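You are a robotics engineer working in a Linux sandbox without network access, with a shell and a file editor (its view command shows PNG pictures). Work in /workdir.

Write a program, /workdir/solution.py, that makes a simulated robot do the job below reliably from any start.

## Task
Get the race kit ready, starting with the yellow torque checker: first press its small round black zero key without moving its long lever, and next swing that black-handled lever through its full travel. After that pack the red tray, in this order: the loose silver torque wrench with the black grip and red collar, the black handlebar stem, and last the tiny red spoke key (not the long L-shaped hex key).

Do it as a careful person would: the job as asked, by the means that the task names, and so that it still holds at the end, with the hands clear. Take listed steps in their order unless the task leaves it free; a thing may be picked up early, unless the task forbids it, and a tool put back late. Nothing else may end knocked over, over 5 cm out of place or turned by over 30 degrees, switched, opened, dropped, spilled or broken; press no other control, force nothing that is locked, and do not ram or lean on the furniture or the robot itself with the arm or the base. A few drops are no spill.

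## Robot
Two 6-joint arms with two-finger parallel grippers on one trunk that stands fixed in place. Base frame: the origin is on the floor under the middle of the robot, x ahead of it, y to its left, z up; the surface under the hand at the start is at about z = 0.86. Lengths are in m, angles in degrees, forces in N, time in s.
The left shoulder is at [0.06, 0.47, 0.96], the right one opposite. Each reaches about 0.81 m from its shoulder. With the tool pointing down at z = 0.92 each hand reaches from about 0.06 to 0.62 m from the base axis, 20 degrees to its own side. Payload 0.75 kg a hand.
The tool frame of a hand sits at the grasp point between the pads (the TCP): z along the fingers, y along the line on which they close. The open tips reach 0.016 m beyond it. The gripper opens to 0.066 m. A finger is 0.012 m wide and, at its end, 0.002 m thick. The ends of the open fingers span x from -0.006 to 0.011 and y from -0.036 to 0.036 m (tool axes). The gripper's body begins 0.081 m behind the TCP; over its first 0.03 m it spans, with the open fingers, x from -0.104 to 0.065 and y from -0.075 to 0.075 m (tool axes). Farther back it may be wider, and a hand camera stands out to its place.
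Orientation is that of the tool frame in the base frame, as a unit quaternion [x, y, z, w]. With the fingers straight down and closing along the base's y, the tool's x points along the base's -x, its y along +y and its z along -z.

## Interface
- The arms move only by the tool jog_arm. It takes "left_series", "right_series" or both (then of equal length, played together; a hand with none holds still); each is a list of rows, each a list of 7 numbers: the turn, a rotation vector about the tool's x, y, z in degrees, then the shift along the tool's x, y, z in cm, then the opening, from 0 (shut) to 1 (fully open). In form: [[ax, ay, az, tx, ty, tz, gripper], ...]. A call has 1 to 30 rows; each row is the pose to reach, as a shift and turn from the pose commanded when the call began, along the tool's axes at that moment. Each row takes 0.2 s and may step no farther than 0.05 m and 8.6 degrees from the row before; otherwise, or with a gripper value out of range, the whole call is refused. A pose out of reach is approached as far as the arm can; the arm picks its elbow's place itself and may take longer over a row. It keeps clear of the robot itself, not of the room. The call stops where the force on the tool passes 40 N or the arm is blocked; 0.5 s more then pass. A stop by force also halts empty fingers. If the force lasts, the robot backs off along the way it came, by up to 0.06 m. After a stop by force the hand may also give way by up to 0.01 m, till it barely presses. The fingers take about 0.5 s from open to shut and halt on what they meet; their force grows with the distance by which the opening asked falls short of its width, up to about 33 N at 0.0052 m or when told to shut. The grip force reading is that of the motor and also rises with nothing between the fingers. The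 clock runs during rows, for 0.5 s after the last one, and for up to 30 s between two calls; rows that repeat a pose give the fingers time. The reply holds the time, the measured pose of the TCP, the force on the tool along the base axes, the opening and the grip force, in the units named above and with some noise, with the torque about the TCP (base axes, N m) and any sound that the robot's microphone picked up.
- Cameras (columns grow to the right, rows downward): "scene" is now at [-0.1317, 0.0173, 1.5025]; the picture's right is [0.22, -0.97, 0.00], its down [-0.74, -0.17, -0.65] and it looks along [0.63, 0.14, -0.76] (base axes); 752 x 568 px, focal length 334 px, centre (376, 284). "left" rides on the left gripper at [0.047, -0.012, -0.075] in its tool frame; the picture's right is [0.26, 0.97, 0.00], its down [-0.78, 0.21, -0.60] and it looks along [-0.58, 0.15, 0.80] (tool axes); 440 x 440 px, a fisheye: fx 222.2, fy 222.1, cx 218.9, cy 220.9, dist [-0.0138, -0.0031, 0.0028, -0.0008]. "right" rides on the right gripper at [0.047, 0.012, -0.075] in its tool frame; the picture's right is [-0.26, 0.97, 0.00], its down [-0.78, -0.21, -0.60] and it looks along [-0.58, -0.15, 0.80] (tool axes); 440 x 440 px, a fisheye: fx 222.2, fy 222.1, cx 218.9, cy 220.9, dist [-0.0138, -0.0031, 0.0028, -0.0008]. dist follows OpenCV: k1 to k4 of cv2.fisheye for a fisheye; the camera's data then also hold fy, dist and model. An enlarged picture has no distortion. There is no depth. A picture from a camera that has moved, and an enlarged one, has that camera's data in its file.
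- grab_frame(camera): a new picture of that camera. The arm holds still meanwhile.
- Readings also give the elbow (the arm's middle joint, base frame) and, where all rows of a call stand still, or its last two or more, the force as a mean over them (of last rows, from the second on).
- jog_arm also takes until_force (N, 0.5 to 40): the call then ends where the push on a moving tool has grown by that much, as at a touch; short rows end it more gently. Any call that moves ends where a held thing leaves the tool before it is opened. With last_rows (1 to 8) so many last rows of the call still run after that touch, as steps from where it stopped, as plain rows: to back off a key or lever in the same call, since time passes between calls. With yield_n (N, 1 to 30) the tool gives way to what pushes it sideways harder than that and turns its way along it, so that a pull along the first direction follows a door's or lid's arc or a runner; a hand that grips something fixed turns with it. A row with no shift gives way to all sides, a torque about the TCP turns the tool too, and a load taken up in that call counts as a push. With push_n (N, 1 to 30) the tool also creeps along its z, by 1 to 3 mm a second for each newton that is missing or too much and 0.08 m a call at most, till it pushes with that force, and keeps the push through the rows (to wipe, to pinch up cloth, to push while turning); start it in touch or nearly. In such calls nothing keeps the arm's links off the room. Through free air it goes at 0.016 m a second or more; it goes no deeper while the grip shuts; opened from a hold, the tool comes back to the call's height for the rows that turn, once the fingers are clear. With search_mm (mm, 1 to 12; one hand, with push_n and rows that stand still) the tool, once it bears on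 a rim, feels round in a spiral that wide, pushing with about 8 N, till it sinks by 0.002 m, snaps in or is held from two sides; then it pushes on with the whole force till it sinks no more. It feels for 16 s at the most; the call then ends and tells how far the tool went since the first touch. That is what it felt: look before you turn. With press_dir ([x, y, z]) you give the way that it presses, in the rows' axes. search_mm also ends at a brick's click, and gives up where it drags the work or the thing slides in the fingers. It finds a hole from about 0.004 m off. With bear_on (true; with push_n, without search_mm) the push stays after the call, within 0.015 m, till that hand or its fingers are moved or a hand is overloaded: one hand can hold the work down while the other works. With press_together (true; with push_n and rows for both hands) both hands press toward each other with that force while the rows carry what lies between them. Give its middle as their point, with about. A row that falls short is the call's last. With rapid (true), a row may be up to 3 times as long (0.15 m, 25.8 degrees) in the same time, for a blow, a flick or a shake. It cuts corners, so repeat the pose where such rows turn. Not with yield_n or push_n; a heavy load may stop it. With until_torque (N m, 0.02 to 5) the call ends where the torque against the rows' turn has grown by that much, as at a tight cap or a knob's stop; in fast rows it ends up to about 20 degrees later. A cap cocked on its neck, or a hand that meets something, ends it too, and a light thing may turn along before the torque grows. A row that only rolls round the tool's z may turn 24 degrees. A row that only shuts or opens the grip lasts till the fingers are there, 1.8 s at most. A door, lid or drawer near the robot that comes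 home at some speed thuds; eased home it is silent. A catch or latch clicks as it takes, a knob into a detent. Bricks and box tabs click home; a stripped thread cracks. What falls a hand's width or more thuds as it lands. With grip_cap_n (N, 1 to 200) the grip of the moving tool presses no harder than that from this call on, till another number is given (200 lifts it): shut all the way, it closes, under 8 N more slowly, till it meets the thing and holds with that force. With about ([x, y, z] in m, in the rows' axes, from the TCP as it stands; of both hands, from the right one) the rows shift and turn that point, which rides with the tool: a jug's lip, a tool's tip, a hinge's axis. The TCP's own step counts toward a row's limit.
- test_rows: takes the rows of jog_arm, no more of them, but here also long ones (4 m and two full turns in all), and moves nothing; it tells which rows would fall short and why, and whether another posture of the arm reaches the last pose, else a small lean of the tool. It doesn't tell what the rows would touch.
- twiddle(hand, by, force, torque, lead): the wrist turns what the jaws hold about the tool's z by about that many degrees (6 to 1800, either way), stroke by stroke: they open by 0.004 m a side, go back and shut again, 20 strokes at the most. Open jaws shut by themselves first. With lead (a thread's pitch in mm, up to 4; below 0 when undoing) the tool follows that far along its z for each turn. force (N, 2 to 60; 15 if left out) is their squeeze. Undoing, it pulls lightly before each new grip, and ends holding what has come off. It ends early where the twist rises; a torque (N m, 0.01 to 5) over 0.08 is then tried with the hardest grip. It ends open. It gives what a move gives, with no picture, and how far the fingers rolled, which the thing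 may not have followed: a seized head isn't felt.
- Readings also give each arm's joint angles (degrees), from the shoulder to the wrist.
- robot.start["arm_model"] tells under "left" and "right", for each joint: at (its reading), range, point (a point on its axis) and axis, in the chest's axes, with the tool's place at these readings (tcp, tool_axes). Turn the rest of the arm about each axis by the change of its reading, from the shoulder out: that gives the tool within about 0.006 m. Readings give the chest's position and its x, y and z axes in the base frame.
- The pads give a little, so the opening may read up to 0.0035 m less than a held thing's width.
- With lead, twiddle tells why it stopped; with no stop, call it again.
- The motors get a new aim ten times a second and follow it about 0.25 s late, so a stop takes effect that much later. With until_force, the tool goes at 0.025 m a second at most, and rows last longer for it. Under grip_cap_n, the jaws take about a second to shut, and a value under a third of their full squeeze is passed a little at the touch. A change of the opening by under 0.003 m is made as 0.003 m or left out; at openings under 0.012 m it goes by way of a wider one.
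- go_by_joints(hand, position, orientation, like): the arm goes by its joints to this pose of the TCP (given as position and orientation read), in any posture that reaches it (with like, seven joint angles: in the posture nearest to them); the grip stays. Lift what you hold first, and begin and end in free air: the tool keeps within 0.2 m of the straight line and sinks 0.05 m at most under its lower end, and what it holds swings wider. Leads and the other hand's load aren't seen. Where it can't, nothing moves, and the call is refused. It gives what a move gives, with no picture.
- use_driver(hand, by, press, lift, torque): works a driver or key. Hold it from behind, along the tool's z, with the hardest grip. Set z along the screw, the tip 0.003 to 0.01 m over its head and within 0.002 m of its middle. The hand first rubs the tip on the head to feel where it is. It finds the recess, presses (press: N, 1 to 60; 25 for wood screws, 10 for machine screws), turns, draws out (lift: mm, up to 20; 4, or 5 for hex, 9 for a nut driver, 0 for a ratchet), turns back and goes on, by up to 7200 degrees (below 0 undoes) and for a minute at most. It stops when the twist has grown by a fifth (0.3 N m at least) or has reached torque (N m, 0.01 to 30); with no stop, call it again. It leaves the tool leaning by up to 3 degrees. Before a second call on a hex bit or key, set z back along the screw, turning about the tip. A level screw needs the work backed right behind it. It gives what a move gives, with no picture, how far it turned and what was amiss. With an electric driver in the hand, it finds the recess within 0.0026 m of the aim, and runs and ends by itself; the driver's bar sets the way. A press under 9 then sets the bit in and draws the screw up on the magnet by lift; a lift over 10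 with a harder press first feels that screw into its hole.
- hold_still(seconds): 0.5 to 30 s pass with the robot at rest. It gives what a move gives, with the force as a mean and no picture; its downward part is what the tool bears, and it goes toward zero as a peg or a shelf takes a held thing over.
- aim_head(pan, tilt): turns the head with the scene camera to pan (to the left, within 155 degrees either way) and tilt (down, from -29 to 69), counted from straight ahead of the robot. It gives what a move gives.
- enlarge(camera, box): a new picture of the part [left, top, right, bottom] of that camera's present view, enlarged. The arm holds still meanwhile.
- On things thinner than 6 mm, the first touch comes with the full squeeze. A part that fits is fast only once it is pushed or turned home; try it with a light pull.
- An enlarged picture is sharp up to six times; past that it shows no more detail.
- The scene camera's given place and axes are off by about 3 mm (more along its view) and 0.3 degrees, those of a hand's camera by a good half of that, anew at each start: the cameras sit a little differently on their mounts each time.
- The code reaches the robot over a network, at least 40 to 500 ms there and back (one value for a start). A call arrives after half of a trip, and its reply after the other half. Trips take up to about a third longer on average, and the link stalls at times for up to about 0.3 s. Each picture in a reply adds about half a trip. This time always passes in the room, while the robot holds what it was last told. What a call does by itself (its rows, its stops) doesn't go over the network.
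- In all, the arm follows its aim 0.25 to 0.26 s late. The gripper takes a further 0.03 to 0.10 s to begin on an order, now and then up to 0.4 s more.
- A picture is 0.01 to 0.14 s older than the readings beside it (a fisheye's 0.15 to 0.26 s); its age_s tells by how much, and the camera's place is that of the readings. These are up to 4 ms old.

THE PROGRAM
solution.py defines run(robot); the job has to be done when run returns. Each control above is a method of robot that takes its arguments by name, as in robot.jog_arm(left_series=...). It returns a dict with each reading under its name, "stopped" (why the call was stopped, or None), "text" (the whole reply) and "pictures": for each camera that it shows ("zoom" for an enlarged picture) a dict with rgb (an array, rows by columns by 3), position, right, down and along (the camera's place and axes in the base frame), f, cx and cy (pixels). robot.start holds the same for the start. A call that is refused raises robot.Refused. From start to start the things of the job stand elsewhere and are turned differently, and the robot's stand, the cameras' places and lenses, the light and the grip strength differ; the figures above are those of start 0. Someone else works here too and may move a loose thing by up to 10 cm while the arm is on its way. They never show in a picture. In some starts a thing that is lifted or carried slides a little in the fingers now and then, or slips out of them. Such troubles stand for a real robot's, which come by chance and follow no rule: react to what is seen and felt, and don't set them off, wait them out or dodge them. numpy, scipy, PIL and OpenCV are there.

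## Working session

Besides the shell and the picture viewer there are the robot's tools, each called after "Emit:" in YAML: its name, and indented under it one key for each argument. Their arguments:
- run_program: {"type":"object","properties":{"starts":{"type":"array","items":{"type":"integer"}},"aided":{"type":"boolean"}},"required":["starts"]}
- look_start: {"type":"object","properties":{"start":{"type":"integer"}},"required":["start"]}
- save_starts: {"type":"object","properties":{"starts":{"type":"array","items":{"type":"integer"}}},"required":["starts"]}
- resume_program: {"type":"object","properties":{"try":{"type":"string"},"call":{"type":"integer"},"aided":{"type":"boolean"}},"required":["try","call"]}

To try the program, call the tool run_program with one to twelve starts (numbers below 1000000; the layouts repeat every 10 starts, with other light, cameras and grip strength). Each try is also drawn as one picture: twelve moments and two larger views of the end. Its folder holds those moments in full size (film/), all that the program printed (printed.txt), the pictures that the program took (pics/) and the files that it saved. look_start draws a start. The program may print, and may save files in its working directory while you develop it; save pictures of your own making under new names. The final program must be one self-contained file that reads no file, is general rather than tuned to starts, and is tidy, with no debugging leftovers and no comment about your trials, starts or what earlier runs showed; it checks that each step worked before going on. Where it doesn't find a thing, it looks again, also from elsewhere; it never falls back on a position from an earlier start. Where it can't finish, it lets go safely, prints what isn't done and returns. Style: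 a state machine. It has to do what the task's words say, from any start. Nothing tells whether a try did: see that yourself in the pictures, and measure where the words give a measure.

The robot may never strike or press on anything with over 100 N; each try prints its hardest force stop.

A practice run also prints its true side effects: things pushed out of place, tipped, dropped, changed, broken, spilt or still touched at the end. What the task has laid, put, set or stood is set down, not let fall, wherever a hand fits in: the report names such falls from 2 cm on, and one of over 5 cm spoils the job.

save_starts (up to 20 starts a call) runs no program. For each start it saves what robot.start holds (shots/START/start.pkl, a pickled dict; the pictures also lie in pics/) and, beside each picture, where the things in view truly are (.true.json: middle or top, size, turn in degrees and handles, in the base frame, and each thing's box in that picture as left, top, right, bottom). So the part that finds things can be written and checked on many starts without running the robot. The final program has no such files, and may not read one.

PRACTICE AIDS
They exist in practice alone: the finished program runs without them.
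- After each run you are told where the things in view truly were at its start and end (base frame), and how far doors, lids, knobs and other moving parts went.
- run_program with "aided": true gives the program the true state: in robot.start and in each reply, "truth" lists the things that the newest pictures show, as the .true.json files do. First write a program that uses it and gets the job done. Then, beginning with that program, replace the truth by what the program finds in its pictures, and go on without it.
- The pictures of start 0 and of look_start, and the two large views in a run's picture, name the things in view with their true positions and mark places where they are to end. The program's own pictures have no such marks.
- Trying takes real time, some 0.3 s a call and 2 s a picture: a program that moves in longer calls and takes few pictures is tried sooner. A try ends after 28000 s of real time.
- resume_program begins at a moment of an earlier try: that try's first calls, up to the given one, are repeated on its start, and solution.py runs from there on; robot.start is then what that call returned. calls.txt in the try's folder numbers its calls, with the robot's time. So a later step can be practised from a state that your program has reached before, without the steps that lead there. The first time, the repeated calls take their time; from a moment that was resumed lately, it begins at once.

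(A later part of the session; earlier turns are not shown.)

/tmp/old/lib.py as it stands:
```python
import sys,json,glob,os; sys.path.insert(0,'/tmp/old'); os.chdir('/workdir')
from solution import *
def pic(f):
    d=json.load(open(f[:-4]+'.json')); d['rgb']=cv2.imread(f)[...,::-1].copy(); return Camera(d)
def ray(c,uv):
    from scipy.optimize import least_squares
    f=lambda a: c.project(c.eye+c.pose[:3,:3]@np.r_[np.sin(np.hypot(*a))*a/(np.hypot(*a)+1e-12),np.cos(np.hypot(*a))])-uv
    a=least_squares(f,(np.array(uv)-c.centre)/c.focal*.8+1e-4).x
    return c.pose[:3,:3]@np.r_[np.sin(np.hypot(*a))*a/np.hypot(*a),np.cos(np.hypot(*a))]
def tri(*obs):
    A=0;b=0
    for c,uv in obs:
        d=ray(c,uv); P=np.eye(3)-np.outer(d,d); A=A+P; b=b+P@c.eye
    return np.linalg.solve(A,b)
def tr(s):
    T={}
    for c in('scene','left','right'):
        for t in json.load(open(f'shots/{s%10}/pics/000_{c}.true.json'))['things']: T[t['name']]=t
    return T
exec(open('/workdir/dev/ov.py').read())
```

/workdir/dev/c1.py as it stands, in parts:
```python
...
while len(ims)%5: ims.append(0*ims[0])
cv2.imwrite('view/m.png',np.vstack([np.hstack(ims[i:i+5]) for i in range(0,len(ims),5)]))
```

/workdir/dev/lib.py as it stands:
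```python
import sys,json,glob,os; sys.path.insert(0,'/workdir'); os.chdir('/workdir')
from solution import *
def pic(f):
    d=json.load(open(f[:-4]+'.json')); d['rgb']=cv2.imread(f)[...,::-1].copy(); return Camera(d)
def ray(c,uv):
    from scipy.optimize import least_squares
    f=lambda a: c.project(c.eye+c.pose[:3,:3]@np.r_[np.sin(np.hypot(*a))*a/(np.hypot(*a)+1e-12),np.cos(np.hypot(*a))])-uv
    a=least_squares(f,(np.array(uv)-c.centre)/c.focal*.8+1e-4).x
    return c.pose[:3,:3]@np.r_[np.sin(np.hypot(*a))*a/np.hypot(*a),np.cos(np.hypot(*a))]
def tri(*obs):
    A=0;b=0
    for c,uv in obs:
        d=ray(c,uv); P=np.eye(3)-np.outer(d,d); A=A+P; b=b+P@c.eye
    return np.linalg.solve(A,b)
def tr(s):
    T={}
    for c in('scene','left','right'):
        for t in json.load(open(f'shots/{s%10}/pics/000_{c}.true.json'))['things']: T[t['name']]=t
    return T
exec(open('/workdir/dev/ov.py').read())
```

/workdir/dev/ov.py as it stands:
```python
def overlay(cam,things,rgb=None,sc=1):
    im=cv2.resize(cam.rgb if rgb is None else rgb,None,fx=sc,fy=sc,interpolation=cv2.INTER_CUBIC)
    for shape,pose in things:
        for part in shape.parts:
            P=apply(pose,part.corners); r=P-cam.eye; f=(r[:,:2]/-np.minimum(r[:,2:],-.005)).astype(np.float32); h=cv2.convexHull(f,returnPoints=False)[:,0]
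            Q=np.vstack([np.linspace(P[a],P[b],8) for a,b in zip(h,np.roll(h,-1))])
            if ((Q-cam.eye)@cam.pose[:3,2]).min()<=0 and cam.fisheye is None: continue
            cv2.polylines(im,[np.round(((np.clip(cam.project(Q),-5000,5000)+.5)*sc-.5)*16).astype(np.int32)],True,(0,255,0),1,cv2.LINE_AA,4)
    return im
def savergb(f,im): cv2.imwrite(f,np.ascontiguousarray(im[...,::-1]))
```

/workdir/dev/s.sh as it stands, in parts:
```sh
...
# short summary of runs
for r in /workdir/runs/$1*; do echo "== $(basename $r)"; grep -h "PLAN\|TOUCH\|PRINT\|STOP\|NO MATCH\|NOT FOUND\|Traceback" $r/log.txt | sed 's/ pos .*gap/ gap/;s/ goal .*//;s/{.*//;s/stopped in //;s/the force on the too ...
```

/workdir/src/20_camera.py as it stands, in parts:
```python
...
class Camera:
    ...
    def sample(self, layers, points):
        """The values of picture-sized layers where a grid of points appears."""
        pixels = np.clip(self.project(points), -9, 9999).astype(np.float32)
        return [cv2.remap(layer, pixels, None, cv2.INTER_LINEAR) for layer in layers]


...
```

Emit:
run_program:
  starts: [120,121,122,123,124,125,126,127,128,129]

```text
start 120: the program ran to its end; ended at 428 s after 290 calls; force stops 0; side effects: none; picture: runs/023_start120/film.png
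truly, at the start (base frame, m): torque checker zero key middle [0.48, -0.078, 0.925], slid to -0.0 (shut 0.0, open 0.004); torque checker lever middle [0.535, -0.168, 0.945], turned to 0.0 degrees (shut 0.0, open 30.0); torque wrench middle [0.384, -0.199, 0.875], turned 151.0 degrees; race tray top [0.36, 0.2, 0.864], turned 0.0 degrees; stem middle [0.561, 0.118, 0.88], turned 102.0 degrees; spoke key middle [0.394, -0.062, 0.867], turned -134.0 degrees; microfibre cloth middle [0.308, -0.043, 0.861], its own corners [[0.235, 0.036, 0.861], [0.231, -0.111, 0.863], [0.378, -0.119, 0.861], [0.382, 0.028, 0.863]], 100% lying open; red race tray middle [0.36, 0.2, 0.885], turned 0.0 degrees
truly, at the end (base frame, m): torque checker zero key middle [0.48, -0.078, 0.925], slid to -0.0 (shut 0.0, open 0.004); torque checker lever middle [0.535, -0.168, 0.945], turned to 0.0 degrees (shut 0.0, open 30.0); torque wrench middle [0.367, 0.248, 0.88], turned 178.0 degrees; race tray top [0.36, 0.199, 0.864], turned 0.0 degrees; stem middle [0.391, 0.166, 0.885], turned 15.0 degrees; spoke key middle [0.299, 0.183, 0.871], turned -119.0 degrees; clamped wheel middle [0.5, -0.76, 1.27], turned to 0.0 degrees (shut 0.0, open 360.0); red race tray middle [0.36, 0.199, 0.885], turned 0.0 degrees; brake pad middle [0.55, 0.46, 0.862], turned -90.0 degrees; hex key middle [0.571, 0.315, 0.869], turned -80.0 degrees
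truly, parts that move: torque checker zero key slides from 0 (shut) to 4 (open) mm: -0 at the start, -0 to 4 on the way, -0 at the end; torque checker lever turns from 0 (shut) to 30 (open) degrees: 0 at the start, 0 to 30 on the way, 0 at the end; clamped wheel turns from 0 (shut) to 360 (open) degrees: 0 at the start, 0 to 0 on the way, 0 at the end; chains drawer slides from 0 (shut) to 470 (open) mm: 0 at the start, 0 to 0 on the way, 0 at the end; spokes drawer slides from 0 (shut) to 470 (open) mm: 0 at the start, 0 to 0 on the way, 0 at the end; axles drawer slides from 0 (shut) to 470 (open) mm: 0 at the start, 0 to 0 on the way, 0 at the end; bar ends drawer slides from 0 (shut) to 470 (open) mm: 0 at the start, 0 to 0 on the way, 0 at the end; cassettes drawer slides from 0 (shut) to 470 (open) mm: 0 at the start, 0 to 0 on the way, 0 at the end
The race kit is ready.

start 121: the program ran to its end; ended at 428 s after 255 calls; force stops 0; side effects: none; picture: runs/023_start121/film.png
truly, at the start (base frame, m): torque checker zero key middle [0.48, -0.078, 0.925], slid to -0.0 (shut 0.0, open 0.004); torque checker lever middle [0.535, -0.168, 0.945], turned to 0.0 degrees (shut 0.0, open 30.0); torque wrench middle [0.327, -0.153, 0.876], turned 102.0 degrees; race tray top [0.36, 0.2, 0.864], turned 0.0 degrees; stem middle [0.535, 0.059, 0.88], turned 0.0 degrees; spoke key middle [0.405, -0.187, 0.866], turned 45.0 degrees; red race tray middle [0.36, 0.2, 0.885], turned 0.0 degrees; microfibre cloth middle [0.308, -0.043, 0.861], its own corners [[0.235, 0.036, 0.861], [0.231, -0.111, 0.863], [0.378, -0.119, 0.861], [0.382, 0.028, 0.863]], 100% lying open
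truly, at the end (base frame, m): torque checker zero key middle [0.48, -0.078, 0.925], slid to -0.0 (shut 0.0, open 0.004); torque checker lever middle [0.535, -0.168, 0.945], turned to 0.0 degrees (shut 0.0, open 30.0); torque wrench middle [0.36, 0.248, 0.88], turned -3.0 degrees; race tray top [0.36, 0.2, 0.864], turned 0.0 degrees; stem middle [0.407, 0.184, 0.885], turned -15.0 degrees; spoke key middle [0.281, 0.173, 0.871], turned -177.0 degrees; red race tray middle [0.36, 0.2, 0.885], turned 0.0 degrees; clamped wheel middle [0.5, -0.76, 1.27], turned to 0.0 degrees (shut 0.0, open 360.0); brake pad middle [0.55, 0.46, 0.862], turned -90.0 degrees; hex key middle [0.571, 0.315, 0.869], turned -80.0 degrees
truly, parts that move: torque checker zero key slides from 0 (shut) to 4 (open) mm: -0 at the start, -0 to 4 on the way, -0 at the end; torque checker lever turns from 0 (shut) to 30 (open) degrees: 0 at the start, 0 to 30 on the way, 0 at the end; clamped wheel turns from 0 (shut) to 360 (open) degrees: 0 at the start, 0 to 0 on the way, 0 at the end; chains drawer slides from 0 (shut) to 470 (open) mm: 0 at the start, 0 to 0 on the way, 0 at the end; spokes drawer slides from 0 (shut) to 470 (open) mm: 0 at the start, 0 to 0 on the way, 0 at the end; bar ends drawer slides from 0 (shut) to 470 (open) mm: 0 at the start, 0 to 0 on the way, 0 at the end; cassettes drawer slides from 0 (shut) to 470 (open) mm: 0 at the start, 0 to 0 on the way, 0 at the end; thickness gauge plunger slides from 0 (shut) to 45 (open) mm: -0 at the start, -0 to -0 on the way, -0 at the end
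The race kit is ready.

start 122: the program ran to its end; ended at 563 s after 343 calls; force stops 1, the hardest at 44 N; side effects: none; picture: runs/023_start122/film.png
truly, at the start (base frame, m): torque checker zero key middle [0.53, -0.078, 0.925], slid to -0.0 (shut 0.0, open 0.004); torque checker lever middle [0.585, -0.168, 0.945], turned to 0.0 degrees (shut 0.0, open 30.0); torque wrench middle [0.332, -0.183, 0.876], turned -83.0 degrees; race tray top [0.41, 0.2, 0.864], turned 0.0 degrees; stem middle [0.585, 0.059, 0.88], turned 0.0 degrees; spoke key middle [0.518, -0.169, 0.866], turned -57.0 degrees; microfibre cloth middle [0.358, -0.043, 0.861], its own corners [[0.285, 0.036, 0.861], [0.281, -0.111, 0.863], [0.428, -0.119, 0.861], [0.432, 0.028, 0.863]], 100% lying open; red race tray middle [0.41, 0.2, 0.885], turned 0.0 degrees; brake pad middle [0.6, 0.46, 0.862], turned -90.0 degrees; hex key middle [0.621, 0.315, 0.869], turned -80.0 degrees
truly, at the end (base frame, m): torque checker zero key middle [0.53, -0.078, 0.925], slid to -0.0 (shut 0.0, open 0.004); torque checker lever middle [0.585, -0.168, 0.945], turned to 0.0 degrees (shut 0.0, open 30.0); torque wrench middle [0.415, 0.251, 0.88], turned 0.0 degrees; race tray top [0.412, 0.201, 0.864], turned 1.0 degrees; stem middle [0.461, 0.186, 0.885], turned -14.0 degrees; spoke key middle [0.354, 0.149, 0.871], turned -44.0 degrees; red race tray middle [0.412, 0.201, 0.885], turned 1.0 degrees
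truly, parts that move: torque checker zero key slides from 0 (shut) to 4 (open) mm: -0 at the start, -0 to 4 on the way, -0 at the end; torque checker lever turns from 0 (shut) to 30 (open) degrees: 0 at the start, 0 to 30 on the way, 0 at the end; clamped wheel turns from 0 (shut) to 360 (open) degrees: 0 at the start, 0 to 0 on the way, 0 at the end; chains drawer slides from 0 (shut) to 470 (open) mm: 0 at the start, 0 to 0 on the way, 0 at the end; spokes drawer slides from 0 (shut) to 470 (open) mm: 0 at the start, 0 to 0 on the way, 0 at the end; bar ends drawer slides from 0 (shut) to 470 (open) mm: 0 at the start, 0 to 0 on the way, 0 at the end; cassettes drawer slides from 0 (shut) to 470 (open) mm: 0 at the start, 0 to 0 on the way, 0 at the end; thickness gauge plunger slides from 0 (shut) to 45 (open) mm: -0 at the start, -0 to -0 on the way, -0 at the end
The race kit is ready.

start 123: the program ran to its end; ended at 477 s after 315 calls; force stops 0; side effects: none; picture: runs/023_start123/film.png
truly, at the start (base frame, m): torque checker zero key middle [0.48, -0.078, 0.925], slid to -0.0 (shut 0.0, open 0.004); torque checker lever middle [0.535, -0.168, 0.945], turned to 0.0 degrees (shut 0.0, open 30.0); torque wrench middle [0.284, -0.177, 0.876], turned 108.0 degrees; race tray top [0.36, 0.2, 0.864], turned 0.0 degrees; stem middle [0.535, 0.059, 0.88], turned 0.0 degrees; spoke key middle [0.472, -0.147, 0.866], turned -94.0 degrees; microfibre cloth middle [0.308, -0.043, 0.861], its own corners [[0.235, 0.036, 0.861], [0.231, -0.111, 0.864], [0.378, -0.119, 0.861], [0.382, 0.028, 0.863]], 100% lying open; brake pad middle [0.55, 0.46, 0.862], turned -90.0 degrees; red race tray middle [0.36, 0.2, 0.885], turned 0.0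 degrees; hex key middle [0.571, 0.315, 0.869], turned -80.0 degrees; brake pad middle [0.6, 0.51, 0.862], turned -60.0 degrees
truly, at the end (base frame, m): torque checker zero key middle [0.48, -0.078, 0.925], slid to -0.0 (shut 0.0, open 0.004); torque checker lever middle [0.535, -0.168, 0.945], turned to 0.0 degrees (shut 0.0, open 30.0); torque wrench middle [0.368, 0.252, 0.88], turned 177.0 degrees; race tray top [0.361, 0.2, 0.864], turned 0.0 degrees; stem middle [0.408, 0.182, 0.885], turned 0.0 degrees; spoke key middle [0.282, 0.166, 0.871], turned 1.0 degrees; clamped wheel middle [0.5, -0.76, 1.27], turned to 0.0 degrees (shut 0.0, open 360.0); red race tray middle [0.361, 0.2, 0.885], turned 0.0 degrees; brake pad middle [0.55, 0.46, 0.862], turned -90.0 degrees; hex key middle [0.571, 0.315, 0.869], turned -80.0 degrees
truly, parts that move: torque checker zero key slides from 0 (shut) to 4 (open) mm: -0 at the start, -0 to 4 on the way, -0 at the end; torque checker lever turns from 0 (shut) to 30 (open) degrees: 0 at the start, 0 to 30 on the way, 0 at the end; clamped wheel turns from 0 (shut) to 360 (open) degrees: 0 at the start, 0 to 0 on the way, 0 at the end; chains drawer slides from 0 (shut) to 470 (open) mm: 0 at the start, 0 to 0 on the way, 0 at the end; spokes drawer slides from 0 (shut) to 470 (open) mm: 0 at the start, 0 to 0 on the way, 0 at the end; scale tare key slides from 0 (shut) to 4 (open) mm: -0 at the start, -0 to -0 on the way, -0 at the end; bar ends drawer slides from 0 (shut) to 470 (open) mm: 0 at the start, 0 to 0 on the way, 0 at the end; cassettes drawer slides from 0 (shut) to 470 (open) mm: 0 at the start, 0 to 0 on the way, 0 at the end
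grasp: the spoke key is not where it was
The race kit is ready.

start 124: the program ran to its end; ended at 486 s after 301 calls; force stops 0; side effects: none; picture: runs/023_start124/film.png
truly, at the start (base frame, m): torque checker zero key middle [0.48, -0.078, 0.925], slid to -0.0 (shut 0.0, open 0.004); torque checker lever middle [0.535, -0.168, 0.945], turned to 0.0 degrees (shut 0.0, open 30.0); torque wrench middle [0.3, -0.241, 0.876], turned 90.0 degrees; race tray top [0.36, 0.2, 0.864], turned 0.0 degrees; stem middle [0.535, 0.059, 0.88], turned 0.0 degrees; spoke key middle [0.4, -0.1, 0.867], turned 0.0 degrees; microfibre cloth middle [0.308, -0.043, 0.861], its own corners [[0.235, 0.036, 0.861], [0.231, -0.111, 0.863], [0.378, -0.119, 0.861], [0.382, 0.028, 0.863]], 100% lying open; brake pad middle [0.55, 0.46, 0.862], turned -90.0 degrees; red race tray middle [0.36, 0.2, 0.885], turned 0.0 degrees; hex key middle [0.571, 0.315, 0.869], turned -80.0 degrees; brake pad middle [0.6, 0.51, 0.862], turned -60.0 degrees
truly, at the end (base frame, m): torque checker zero key middle [0.48, -0.078, 0.925], slid to -0.0 (shut 0.0, open 0.004); torque checker lever middle [0.535, -0.168, 0.945], turned to 0.1 degrees (shut 0.0, open 30.0); torque wrench middle [0.364, 0.247, 0.88], turned 177.0 degrees; race tray top [0.36, 0.2, 0.864], turned 0.0 degrees; stem middle [0.408, 0.185, 0.885], turned -16.0 degrees; spoke key middle [0.281, 0.17, 0.871], turned 90.0 degrees; red race tray middle [0.36, 0.2, 0.885], turned 0.0 degrees; clamped wheel middle [0.5, -0.76, 1.27], turned to 0.0 degrees (shut 0.0, open 360.0); brake pad middle [0.55, 0.46, 0.862], turned -90.0 degrees; hex key middle [0.571, 0.315, 0.869], turned -80.0 degrees
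truly, parts that move: torque checker zero key slides from 0 (shut) to 4 (open) mm: -0 at the start, -0 to 4 on the way, -0 at the end; torque checker lever turns from 0 (shut) to 30 (open) degrees: 0 at the start, 0 to 30 on the way, 0.1 at the end; clamped wheel turns from 0 (shut) to 360 (open) degrees: 0 at the start, 0 to 0 on the way, 0 at the end; chains drawer slides from 0 (shut) to 470 (open) mm: 0 at the start, 0 to 0 on the way, 0 at the end; spokes drawer slides from 0 (shut) to 470 (open) mm: 0 at the start, 0 to 0 on the way, 0 at the end; axles drawer slides from 0 (shut) to 470 (open) mm: 0 at the start, 0 to 0 on the way, 0 at the end; scale tare key slides from 0 (shut) to 4 (open) mm: -0 at the start, -0 to -0 on the way, -0 at the end; bar ends drawer slides from 0 (shut) to 470 (open) mm: 0 at the start, 0 to 0 on the way, 0 at the end
The race kit is ready.

start 125: the program ran to its end; ended at 453 s after 291 calls; force stops 0; side effects: none; picture: runs/023_start125/film.png
truly, at the start (base frame, m): torque checker zero key middle [0.48, -0.078, 0.925], slid to -0.0 (shut 0.0, open 0.004); torque checker lever middle [0.535, -0.168, 0.945], turned to 0.0 degrees (shut 0.0, open 30.0); torque wrench middle [0.368, -0.279, 0.875], turned -160.0 degrees; race tray top [0.328, 0.208, 0.864], turned 91.0 degrees; stem middle [0.535, 0.059, 0.88], turned 0.0 degrees; spoke key middle [0.373, -0.127, 0.867], turned 168.0 degrees; red race tray middle [0.328, 0.208, 0.885], turned 91.0 degrees; microfibre cloth middle [0.308, -0.043, 0.861], its own corners [[0.235, 0.036, 0.861], [0.231, -0.111, 0.863], [0.378, -0.119, 0.861], [0.382, 0.028, 0.863]], 100% lying open
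truly, at the end (base frame, m): torque checker zero key middle [0.48, -0.078, 0.925], slid to -0.0 (shut 0.0, open 0.004); torque checker lever middle [0.535, -0.168, 0.945], turned to 0.0 degrees (shut 0.0, open 30.0); torque wrench middle [0.359, 0.208, 0.88], turned -91.0 degrees; race tray top [0.326, 0.206, 0.864], turned 91.0 degrees; stem middle [0.294, 0.254, 0.885], turned -89.0 degrees; spoke key middle [0.298, 0.141, 0.871], turned -178.0 degrees; red race tray middle [0.326, 0.206, 0.885], turned 91.0 degrees; clamped wheel middle [0.5, -0.76, 1.27], turned to 0.0 degrees (shut 0.0, open 360.0); brake pad middle [0.55, 0.46, 0.862], turned -90.0 degrees; hex key middle [0.571, 0.315, 0.869], turned -80.0 degrees
truly, parts that move: torque checker zero key slides from 0 (shut) to 4 (open) mm: -0 at the start, -0 to 4 on the way, -0 at the end; torque checker lever turns from 0 (shut) to 30 (open) degrees: 0 at the start, 0 to 30 on the way, 0 at the end; clamped wheel turns from 0 (shut) to 360 (open) degrees: 0 at the start, 0 to 0 on the way, 0 at the end; chains drawer slides from 0 (shut) to 470 (open) mm: 0 at the start, 0 to 0 on the way, 0 at the end; spokes drawer slides from 0 (shut) to 470 (open) mm: 0 at the start, 0 to 0 on the way, 0 at the end; thickness gauge plunger slides from 0 (shut) to 45 (open) mm: -0 at the start, -0 to -0 on the way, -0 at the end; scale tare key slides from 0 (shut) to 4 (open) mm: -0 at the start, -0 to -0 on the way, -0 at the end; bar ends drawer slides from 0 (shut) to 470 (open) mm: 0 at the start, 0 to 0 on the way, 0 at the end
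The race kit is ready.

start 126: the program ran to its end; ended at 451 s after 318 calls; force stops 0; side effects: none; picture: runs/023_start126/film.png
truly, at the start (base frame, m): torque checker zero key middle [0.48, -0.078, 0.925], slid to -0.0 (shut 0.0, open 0.004); torque checker lever middle [0.535, -0.168, 0.945], turned to 0.0 degrees (shut 0.0, open 30.0); torque wrench middle [0.375, -0.178, 0.875], turned -173.0 degrees; race tray top [0.36, 0.2, 0.864], turned 0.0 degrees; stem middle [0.535, 0.059, 0.88], turned 0.0 degrees; spoke key middle [0.397, 0.005, 0.867], turned -125.0 degrees; red race tray middle [0.36, 0.2, 0.885], turned 0.0 degrees; microfibre cloth middle [0.308, -0.043, 0.861], its own corners [[0.235, 0.036, 0.861], [0.231, -0.111, 0.863], [0.378, -0.119, 0.861], [0.382, 0.028, 0.863]], 100% lying open
truly, at the end (base frame, m): torque checker zero key middle [0.48, -0.078, 0.925], slid to -0.0 (shut 0.0, open 0.004); torque checker lever middle [0.535, -0.168, 0.945], turned to 0.0 degrees (shut 0.0, open 30.0); torque wrench middle [0.355, 0.242, 0.88], turned -3.0 degrees; race tray top [0.36, 0.2, 0.864], turned 0.0 degrees; stem middle [0.409, 0.166, 0.885], turned 0.0 degrees; spoke key middle [0.281, 0.165, 0.871], turned -131.0 degrees; red race tray middle [0.36, 0.2, 0.885], turned 0.0 degrees; clamped wheel middle [0.5, -0.76, 1.27], turned to 0.0 degrees (shut 0.0, open 360.0); brake pad middle [0.55, 0.46, 0.862], turned -90.0 degrees; hex key middle [0.571, 0.315, 0.869], turned -80.0 degrees
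truly, parts that move: torque checker zero key slides from 0 (shut) to 4 (open) mm: -0 at the start, -0 to 4 on the way, -0 at the end; torque checker lever turns from 0 (shut) to 30 (open) degrees: 0 at the start, 0 to 30 on the way, 0 at the end; clamped wheel turns from 0 (shut) to 360 (open) degrees: 0 at the start, 0 to 0 on the way, 0 at the end; chains drawer slides from 0 (shut) to 470 (open) mm: 0 at the start, 0 to 0 on the way, 0 at the end; spokes drawer slides from 0 (shut) to 470 (open) mm: 0 at the start, 0 to 0 on the way, 0 at the end; scale tare key slides from 0 (shut) to 4 (open) mm: -0 at the start, -0 to -0 on the way, -0 at the end; bar ends drawer slides from 0 (shut) to 470 (open) mm: 0 at the start, 0 to 0 on the way, 0 at the end; cassettes drawer slides from 0 (shut) to 470 (open) mm: 0 at the start, 0 to 0 on the way, 0 at the end
grasp: the torque wrench is not where it was
The race kit is ready.

start 127: the program ran to its end; ended at 497 s after 340 calls; force stops 0; side effects: none; picture: runs/023_start127/film.png
truly, at the start (base frame, m): torque checker zero key middle [0.48, -0.078, 0.925], slid to -0.0 (shut 0.0, open 0.004); torque checker lever middle [0.535, -0.168, 0.945], turned to 0.0 degrees (shut 0.0, open 30.0); torque wrench middle [0.39, -0.259, 0.875], turned -176.0 degrees; race tray top [0.36, 0.2, 0.864], turned 0.0 degrees; stem middle [0.535, 0.059, 0.88], turned 0.0 degrees; spoke key middle [0.412, -0.194, 0.866], turned 28.0 degrees; microfibre cloth middle [0.308, -0.043, 0.861], its own corners [[0.235, 0.036, 0.861], [0.231, -0.111, 0.863], [0.378, -0.119, 0.861], [0.382, 0.028, 0.863]], 100% lying open; brake pad middle [0.55, 0.46, 0.862], turned -90.0 degrees; red race tray middle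 [0.36, 0.2, 0.885], turned 0.0 degrees; hex key middle [0.571, 0.315, 0.869], turned -80.0 degrees; brake pad middle [0.6, 0.51, 0.862], turned -60.0 degrees
truly, at the end (base frame, m): torque checker zero key middle [0.48, -0.078, 0.925], slid to -0.0 (shut 0.0, open 0.004); torque checker lever middle [0.535, -0.168, 0.945], turned to 0.0 degrees (shut 0.0, open 30.0); torque wrench middle [0.359, 0.247, 0.88], turned -2.0 degrees; race tray top [0.361, 0.199, 0.864], turned 0.0 degrees; stem middle [0.408, 0.181, 0.885], turned 1.0 degrees; spoke key middle [0.283, 0.151, 0.871], turned 105.0 degrees; red race tray middle [0.361, 0.199, 0.885], turned 0.0 degrees; clamped wheel middle [0.5, -0.76, 1.27], turned to 0.0 degrees (shut 0.0, open 360.0); brake pad middle [0.55, 0.46, 0.862], turned -90.0 degrees; hex key middle [0.571, 0.315, 0.869], turned -80.0 degrees
truly, parts that move: torque checker zero key slides from 0 (shut) to 4 (open) mm: -0 at the start, -0 to 4 on the way, -0 at the end; torque checker lever turns from 0 (shut) to 30 (open) degrees: 0 at the start, 0 to 30 on the way, 0 at the end; clamped wheel turns from 0 (shut) to 360 (open) degrees: 0 at the start, 0 to 0 on the way, 0 at the end; chains drawer slides from 0 (shut) to 470 (open) mm: 0 at the start, 0 to 0 on the way, 0 at the end; spokes drawer slides from 0 (shut) to 470 (open) mm: 0 at the start, 0 to 0 on the way, 0 at the end; scale tare key slides from 0 (shut) to 4 (open) mm: -0 at the start, -0 to -0 on the way, -0 at the end; thickness gauge plunger slides from 0 (shut) to 45 (open) mm: -0 at the start, -0 to -0 on the way, -0 at the end; bar ends drawer slides from 0 (shut) to 470 (open) mm: 0 at the start, 0 to 0 on the way, 0 at the end
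The race kit is ready.

start 128: the program ran to its end; ended at 406 s after 249 calls; force stops 3, the hardest at 40 N; side effects: none; picture: runs/023_start128/film.png
truly, at the start (base frame, m): torque checker zero key middle [0.53, -0.128, 0.925], slid to -0.0 (shut 0.0, open 0.004); torque checker lever middle [0.585, -0.218, 0.945], turned to 0.0 degrees (shut 0.0, open 30.0); torque wrench middle [0.342, -0.248, 0.876], turned 100.0 degrees; race tray top [0.382, 0.146, 0.864], turned 92.0 degrees; stem middle [0.595, 0.059, 0.88], turned 120.0 degrees; spoke key middle [0.532, -0.229, 0.866], turned -40.0 degrees; microfibre cloth middle [0.358, -0.093, 0.861], its own corners [[0.285, -0.014, 0.861], [0.281, -0.161, 0.864], [0.428, -0.169, 0.861], [0.432, -0.022, 0.863]], 100% lying open; brake pad middle [0.6, 0.41, 0.862], turned -90.0 degrees; red race tray middle [0.382, 0.146, 0.885], turned 92.0 degrees
truly, at the end (base frame, m): torque checker zero key middle [0.53, -0.128, 0.925], slid to -0.0 (shut 0.0, open 0.004); torque checker lever middle [0.585, -0.218, 0.945], turned to 0.0 degrees (shut 0.0, open 30.0); torque wrench middle [0.339, 0.142, 0.88], turned 89.0 degrees; race tray top [0.382, 0.147, 0.864], turned 92.0 degrees; stem middle [0.433, 0.161, 0.885], turned 106.0 degrees; spoke key middle [0.401, 0.066, 0.871], turned -1.0 degrees
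truly, parts that move: torque checker zero key slides from 0 (shut) to 4 (open) mm: -0 at the start, -0 to 4 on the way, -0 at the end; torque checker lever turns from 0 (shut) to 30 (open) degrees: 0 at the start, 0 to 30 on the way, 0 at the end; chains drawer slides from 0 (shut) to 470 (open) mm: 0 at the start, 0 to 0 on the way, 0 at the end; spokes drawer slides from 0 (shut) to 470 (open) mm: 0 at the start, 0 to 0 on the way, 0 at the end; bar ends drawer slides from 0 (shut) to 470 (open) mm: 0 at the start, 0 to 0 on the way, 0 at the end; scale tare key slides from 0 (shut) to 4 (open) mm: -0 at the start, -0 to -0 on the way, -0 at the end; cassettes drawer slides from 0 (shut) to 470 (open) mm: 0 at the start, 0 to 0 on the way, 0 at the end; thickness gauge plunger slides from 0 (shut) to 45 (open) mm: -0 at the start, -0 to -0 on the way, -0 at the end
The race kit is ready.

start 129: the program ran to its end; ended at 535 s after 360 calls; force stops 0; side effects: none; picture: runs/023_start129/film.png
truly, at the start (base frame, m): torque checker zero key middle [0.48, -0.078, 0.925], slid to -0.0 (shut 0.0, open 0.004); torque checker lever middle [0.535, -0.168, 0.945], turned to 0.0 degrees (shut 0.0, open 30.0); torque wrench middle [0.375, -0.237, 0.876], turned 105.0 degrees; race tray top [0.347, 0.241, 0.864], turned 4.0 degrees; stem middle [0.526, 0.077, 0.88], turned 176.0 degrees; spoke key middle [0.453, -0.142, 0.866], turned -95.0 degrees; microfibre cloth middle [0.308, -0.043, 0.861], its own corners [[0.235, 0.036, 0.861], [0.231, -0.111, 0.863], [0.378, -0.119, 0.861], [0.382, 0.028, 0.863]], 100% lying open; red race tray middle [0.347, 0.241, 0.885], turned 4.0 degrees
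truly, at the end (base frame, m): torque checker zero key middle [0.48, -0.078, 0.925], slid to -0.0 (shut 0.0, open 0.004); torque checker lever middle [0.535, -0.168, 0.945], turned to 0.0 degrees (shut 0.0, open 30.0); torque wrench middle [0.341, 0.288, 0.88], turned 2.0 degrees; race tray top [0.347, 0.241, 0.864], turned 4.0 degrees; stem middle [0.4, 0.229, 0.885], turned -175.0 degrees; spoke key middle [0.271, 0.203, 0.871], turned -101.0 degrees; red race tray middle [0.347, 0.241, 0.885], turned 4.0 degrees; brake pad middle [0.55, 0.46, 0.862], turned -90.0 degrees; clamped wheel middle [0.5, -0.76, 1.27], turned to 0.0 degrees (shut 0.0, open 360.0); hex key middle [0.571, 0.315, 0.869], turned -80.0 degrees; brake pad middle [0.6, 0.51, 0.862], turned -60.0 degrees
truly, parts that move: torque checker zero key slides from 0 (shut) to 4 (open) mm: -0 at the start, -0 to 4 on the way, -0 at the end; torque checker lever turns from 0 (shut) to 30 (open) degrees: 0 at the start, 0 to 30 on the way, 0 at the end; clamped wheel turns from 0 (shut) to 360 (open) degrees: 0 at the start, 0 to 0 on the way, 0 at the end; chains drawer slides from 0 (shut) to 470 (open) mm: 0 at the start, 0 to 0 on the way, 0 at the end; spokes drawer slides from 0 (shut) to 470 (open) mm: 0 at the start, 0 to 0 on the way, 0 at the end; bar ends drawer slides from 0 (shut) to 470 (open) mm: 0 at the start, 0 to 0 on the way, 0 at the end; scale tare key slides from 0 (shut) to 4 (open) mm: -0 at the start, -0 to -0 on the way, -0 at the end; mounts drawer slides from 0 (shut) to 470 (open) mm: 0 at the start, 0 to 0 on the way, 0 at the end
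grasp: the stem is not where it was
The race kit is ready.
```

```bash
cd /workdir && rm -rf dev/src_ctx8 && cp -r src dev/src_ctx8 && cat src/*.py dev/devtools.py | cmp - solution.py && echo "solution = dev build of src"; grep -H "STOP\|PRINT [a-z]" runs/023*/log.txt | sed 's#runs/023_start##;s#/log.txt##;s/ err .* F / F /;s/stopped in //;s/the force on the tool passed its limit at//;s/(the readings.*//;s/; the commanded.*//' | cut -c1-170; grep -h "^cpu" runs/023*/log.txt | tr '\n' ' '; ls runs/023_start122 runs/023_start122/film | tr '\n' ' '
```

```text
solution = dev build of src
122:#107 t178 swing_lever/draw r n4 pos [467.2 -253.7 944.7] F [14.8 -1.4 -7.4] gap 24.4 spare 231 STOP row 4 (right hand):  44 N 
123:PRINT grasp: the spoke key is not where it was
126:PRINT grasp: the wrench is not where it was
128:#103 t168 swing_lever/draw r n4 pos [470.4 -299.3 944.4] F [13.1 0. -1.2] gap 23.9 spare 258 STOP row 4 (right hand):  40 N 
128:#143 t236 set_down/descend/move r n2 pos [342.4 128.6 943.7] F [-14.4 -24.7 -7.7] gap 15.3 spare 24 STOP row 2 (right hand):  40 N 
128:#144 t238 set_down/descend/move r n1 pos [336.6 123.2 903.6] F [-13.5 -22.3 -6.1] gap 15.3 spare 37 STOP row 1 (right hand):  40 N 
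129:PRINT grasp: the stem is not where it was
cpu 94 cpu 83 cpu 100 cpu 101 cpu 92 cpu 93 cpu 102 cpu 111 cpu 73 cpu 131 runs/023_start122: calls.txt film film.png log.pkl log.txt pics printed.txt solution.py  runs/023_start122/film: 00_0s.png 01_23s.png 02_55s.png 03_85s.png 04_108s.png 05_136s.png 06_178s.png 07_227s.png 08_285s.png 09_355s.png 10_468s.png 11_563s.png 
```

```bash
cd /workdir && cat > dev/end.py <<'EOF'
# last head-camera survey of each run: tray and cloth from above
from lib import *
ims=[]
for run in sorted(sum((glob.glob('runs/'+a+'*') for a in sys.argv[1:]),[])):
    fs=sorted(glob.glob(run+'/pics/*zoom.png'),key=lambda f:int(os.path.basename(f).split('_')[0]))[-3:]
    x,y=np.mgrid[.66:.18:-.0018,.40:-.32:-.0018]; P=np.stack([x,y,0*x+.865],-1); im=np.zeros(x.shape+(3,),np.uint8)
    for f in fs[::-1]:
        c=pic(f); a,m=c.sample([c.rgb,np.ones(c.rgb.shape[:2],np.float32)],P); im[m>.99]=a[m>.99][...,::-1]
    cv2.putText(im,run[5:].replace('_start',':'),(2,14),0,.5,(0,255,0),1); ims.append(im)
while len(ims)%4: ims.append(0*ims[0])
cv2.imwrite('view/m.png',np.vstack([np.hstack(ims[i:i+4]) for i in range(0,len(ims),4)]))
EOF
cd dev && python3 end.py 023
```

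```text
(no output)
```

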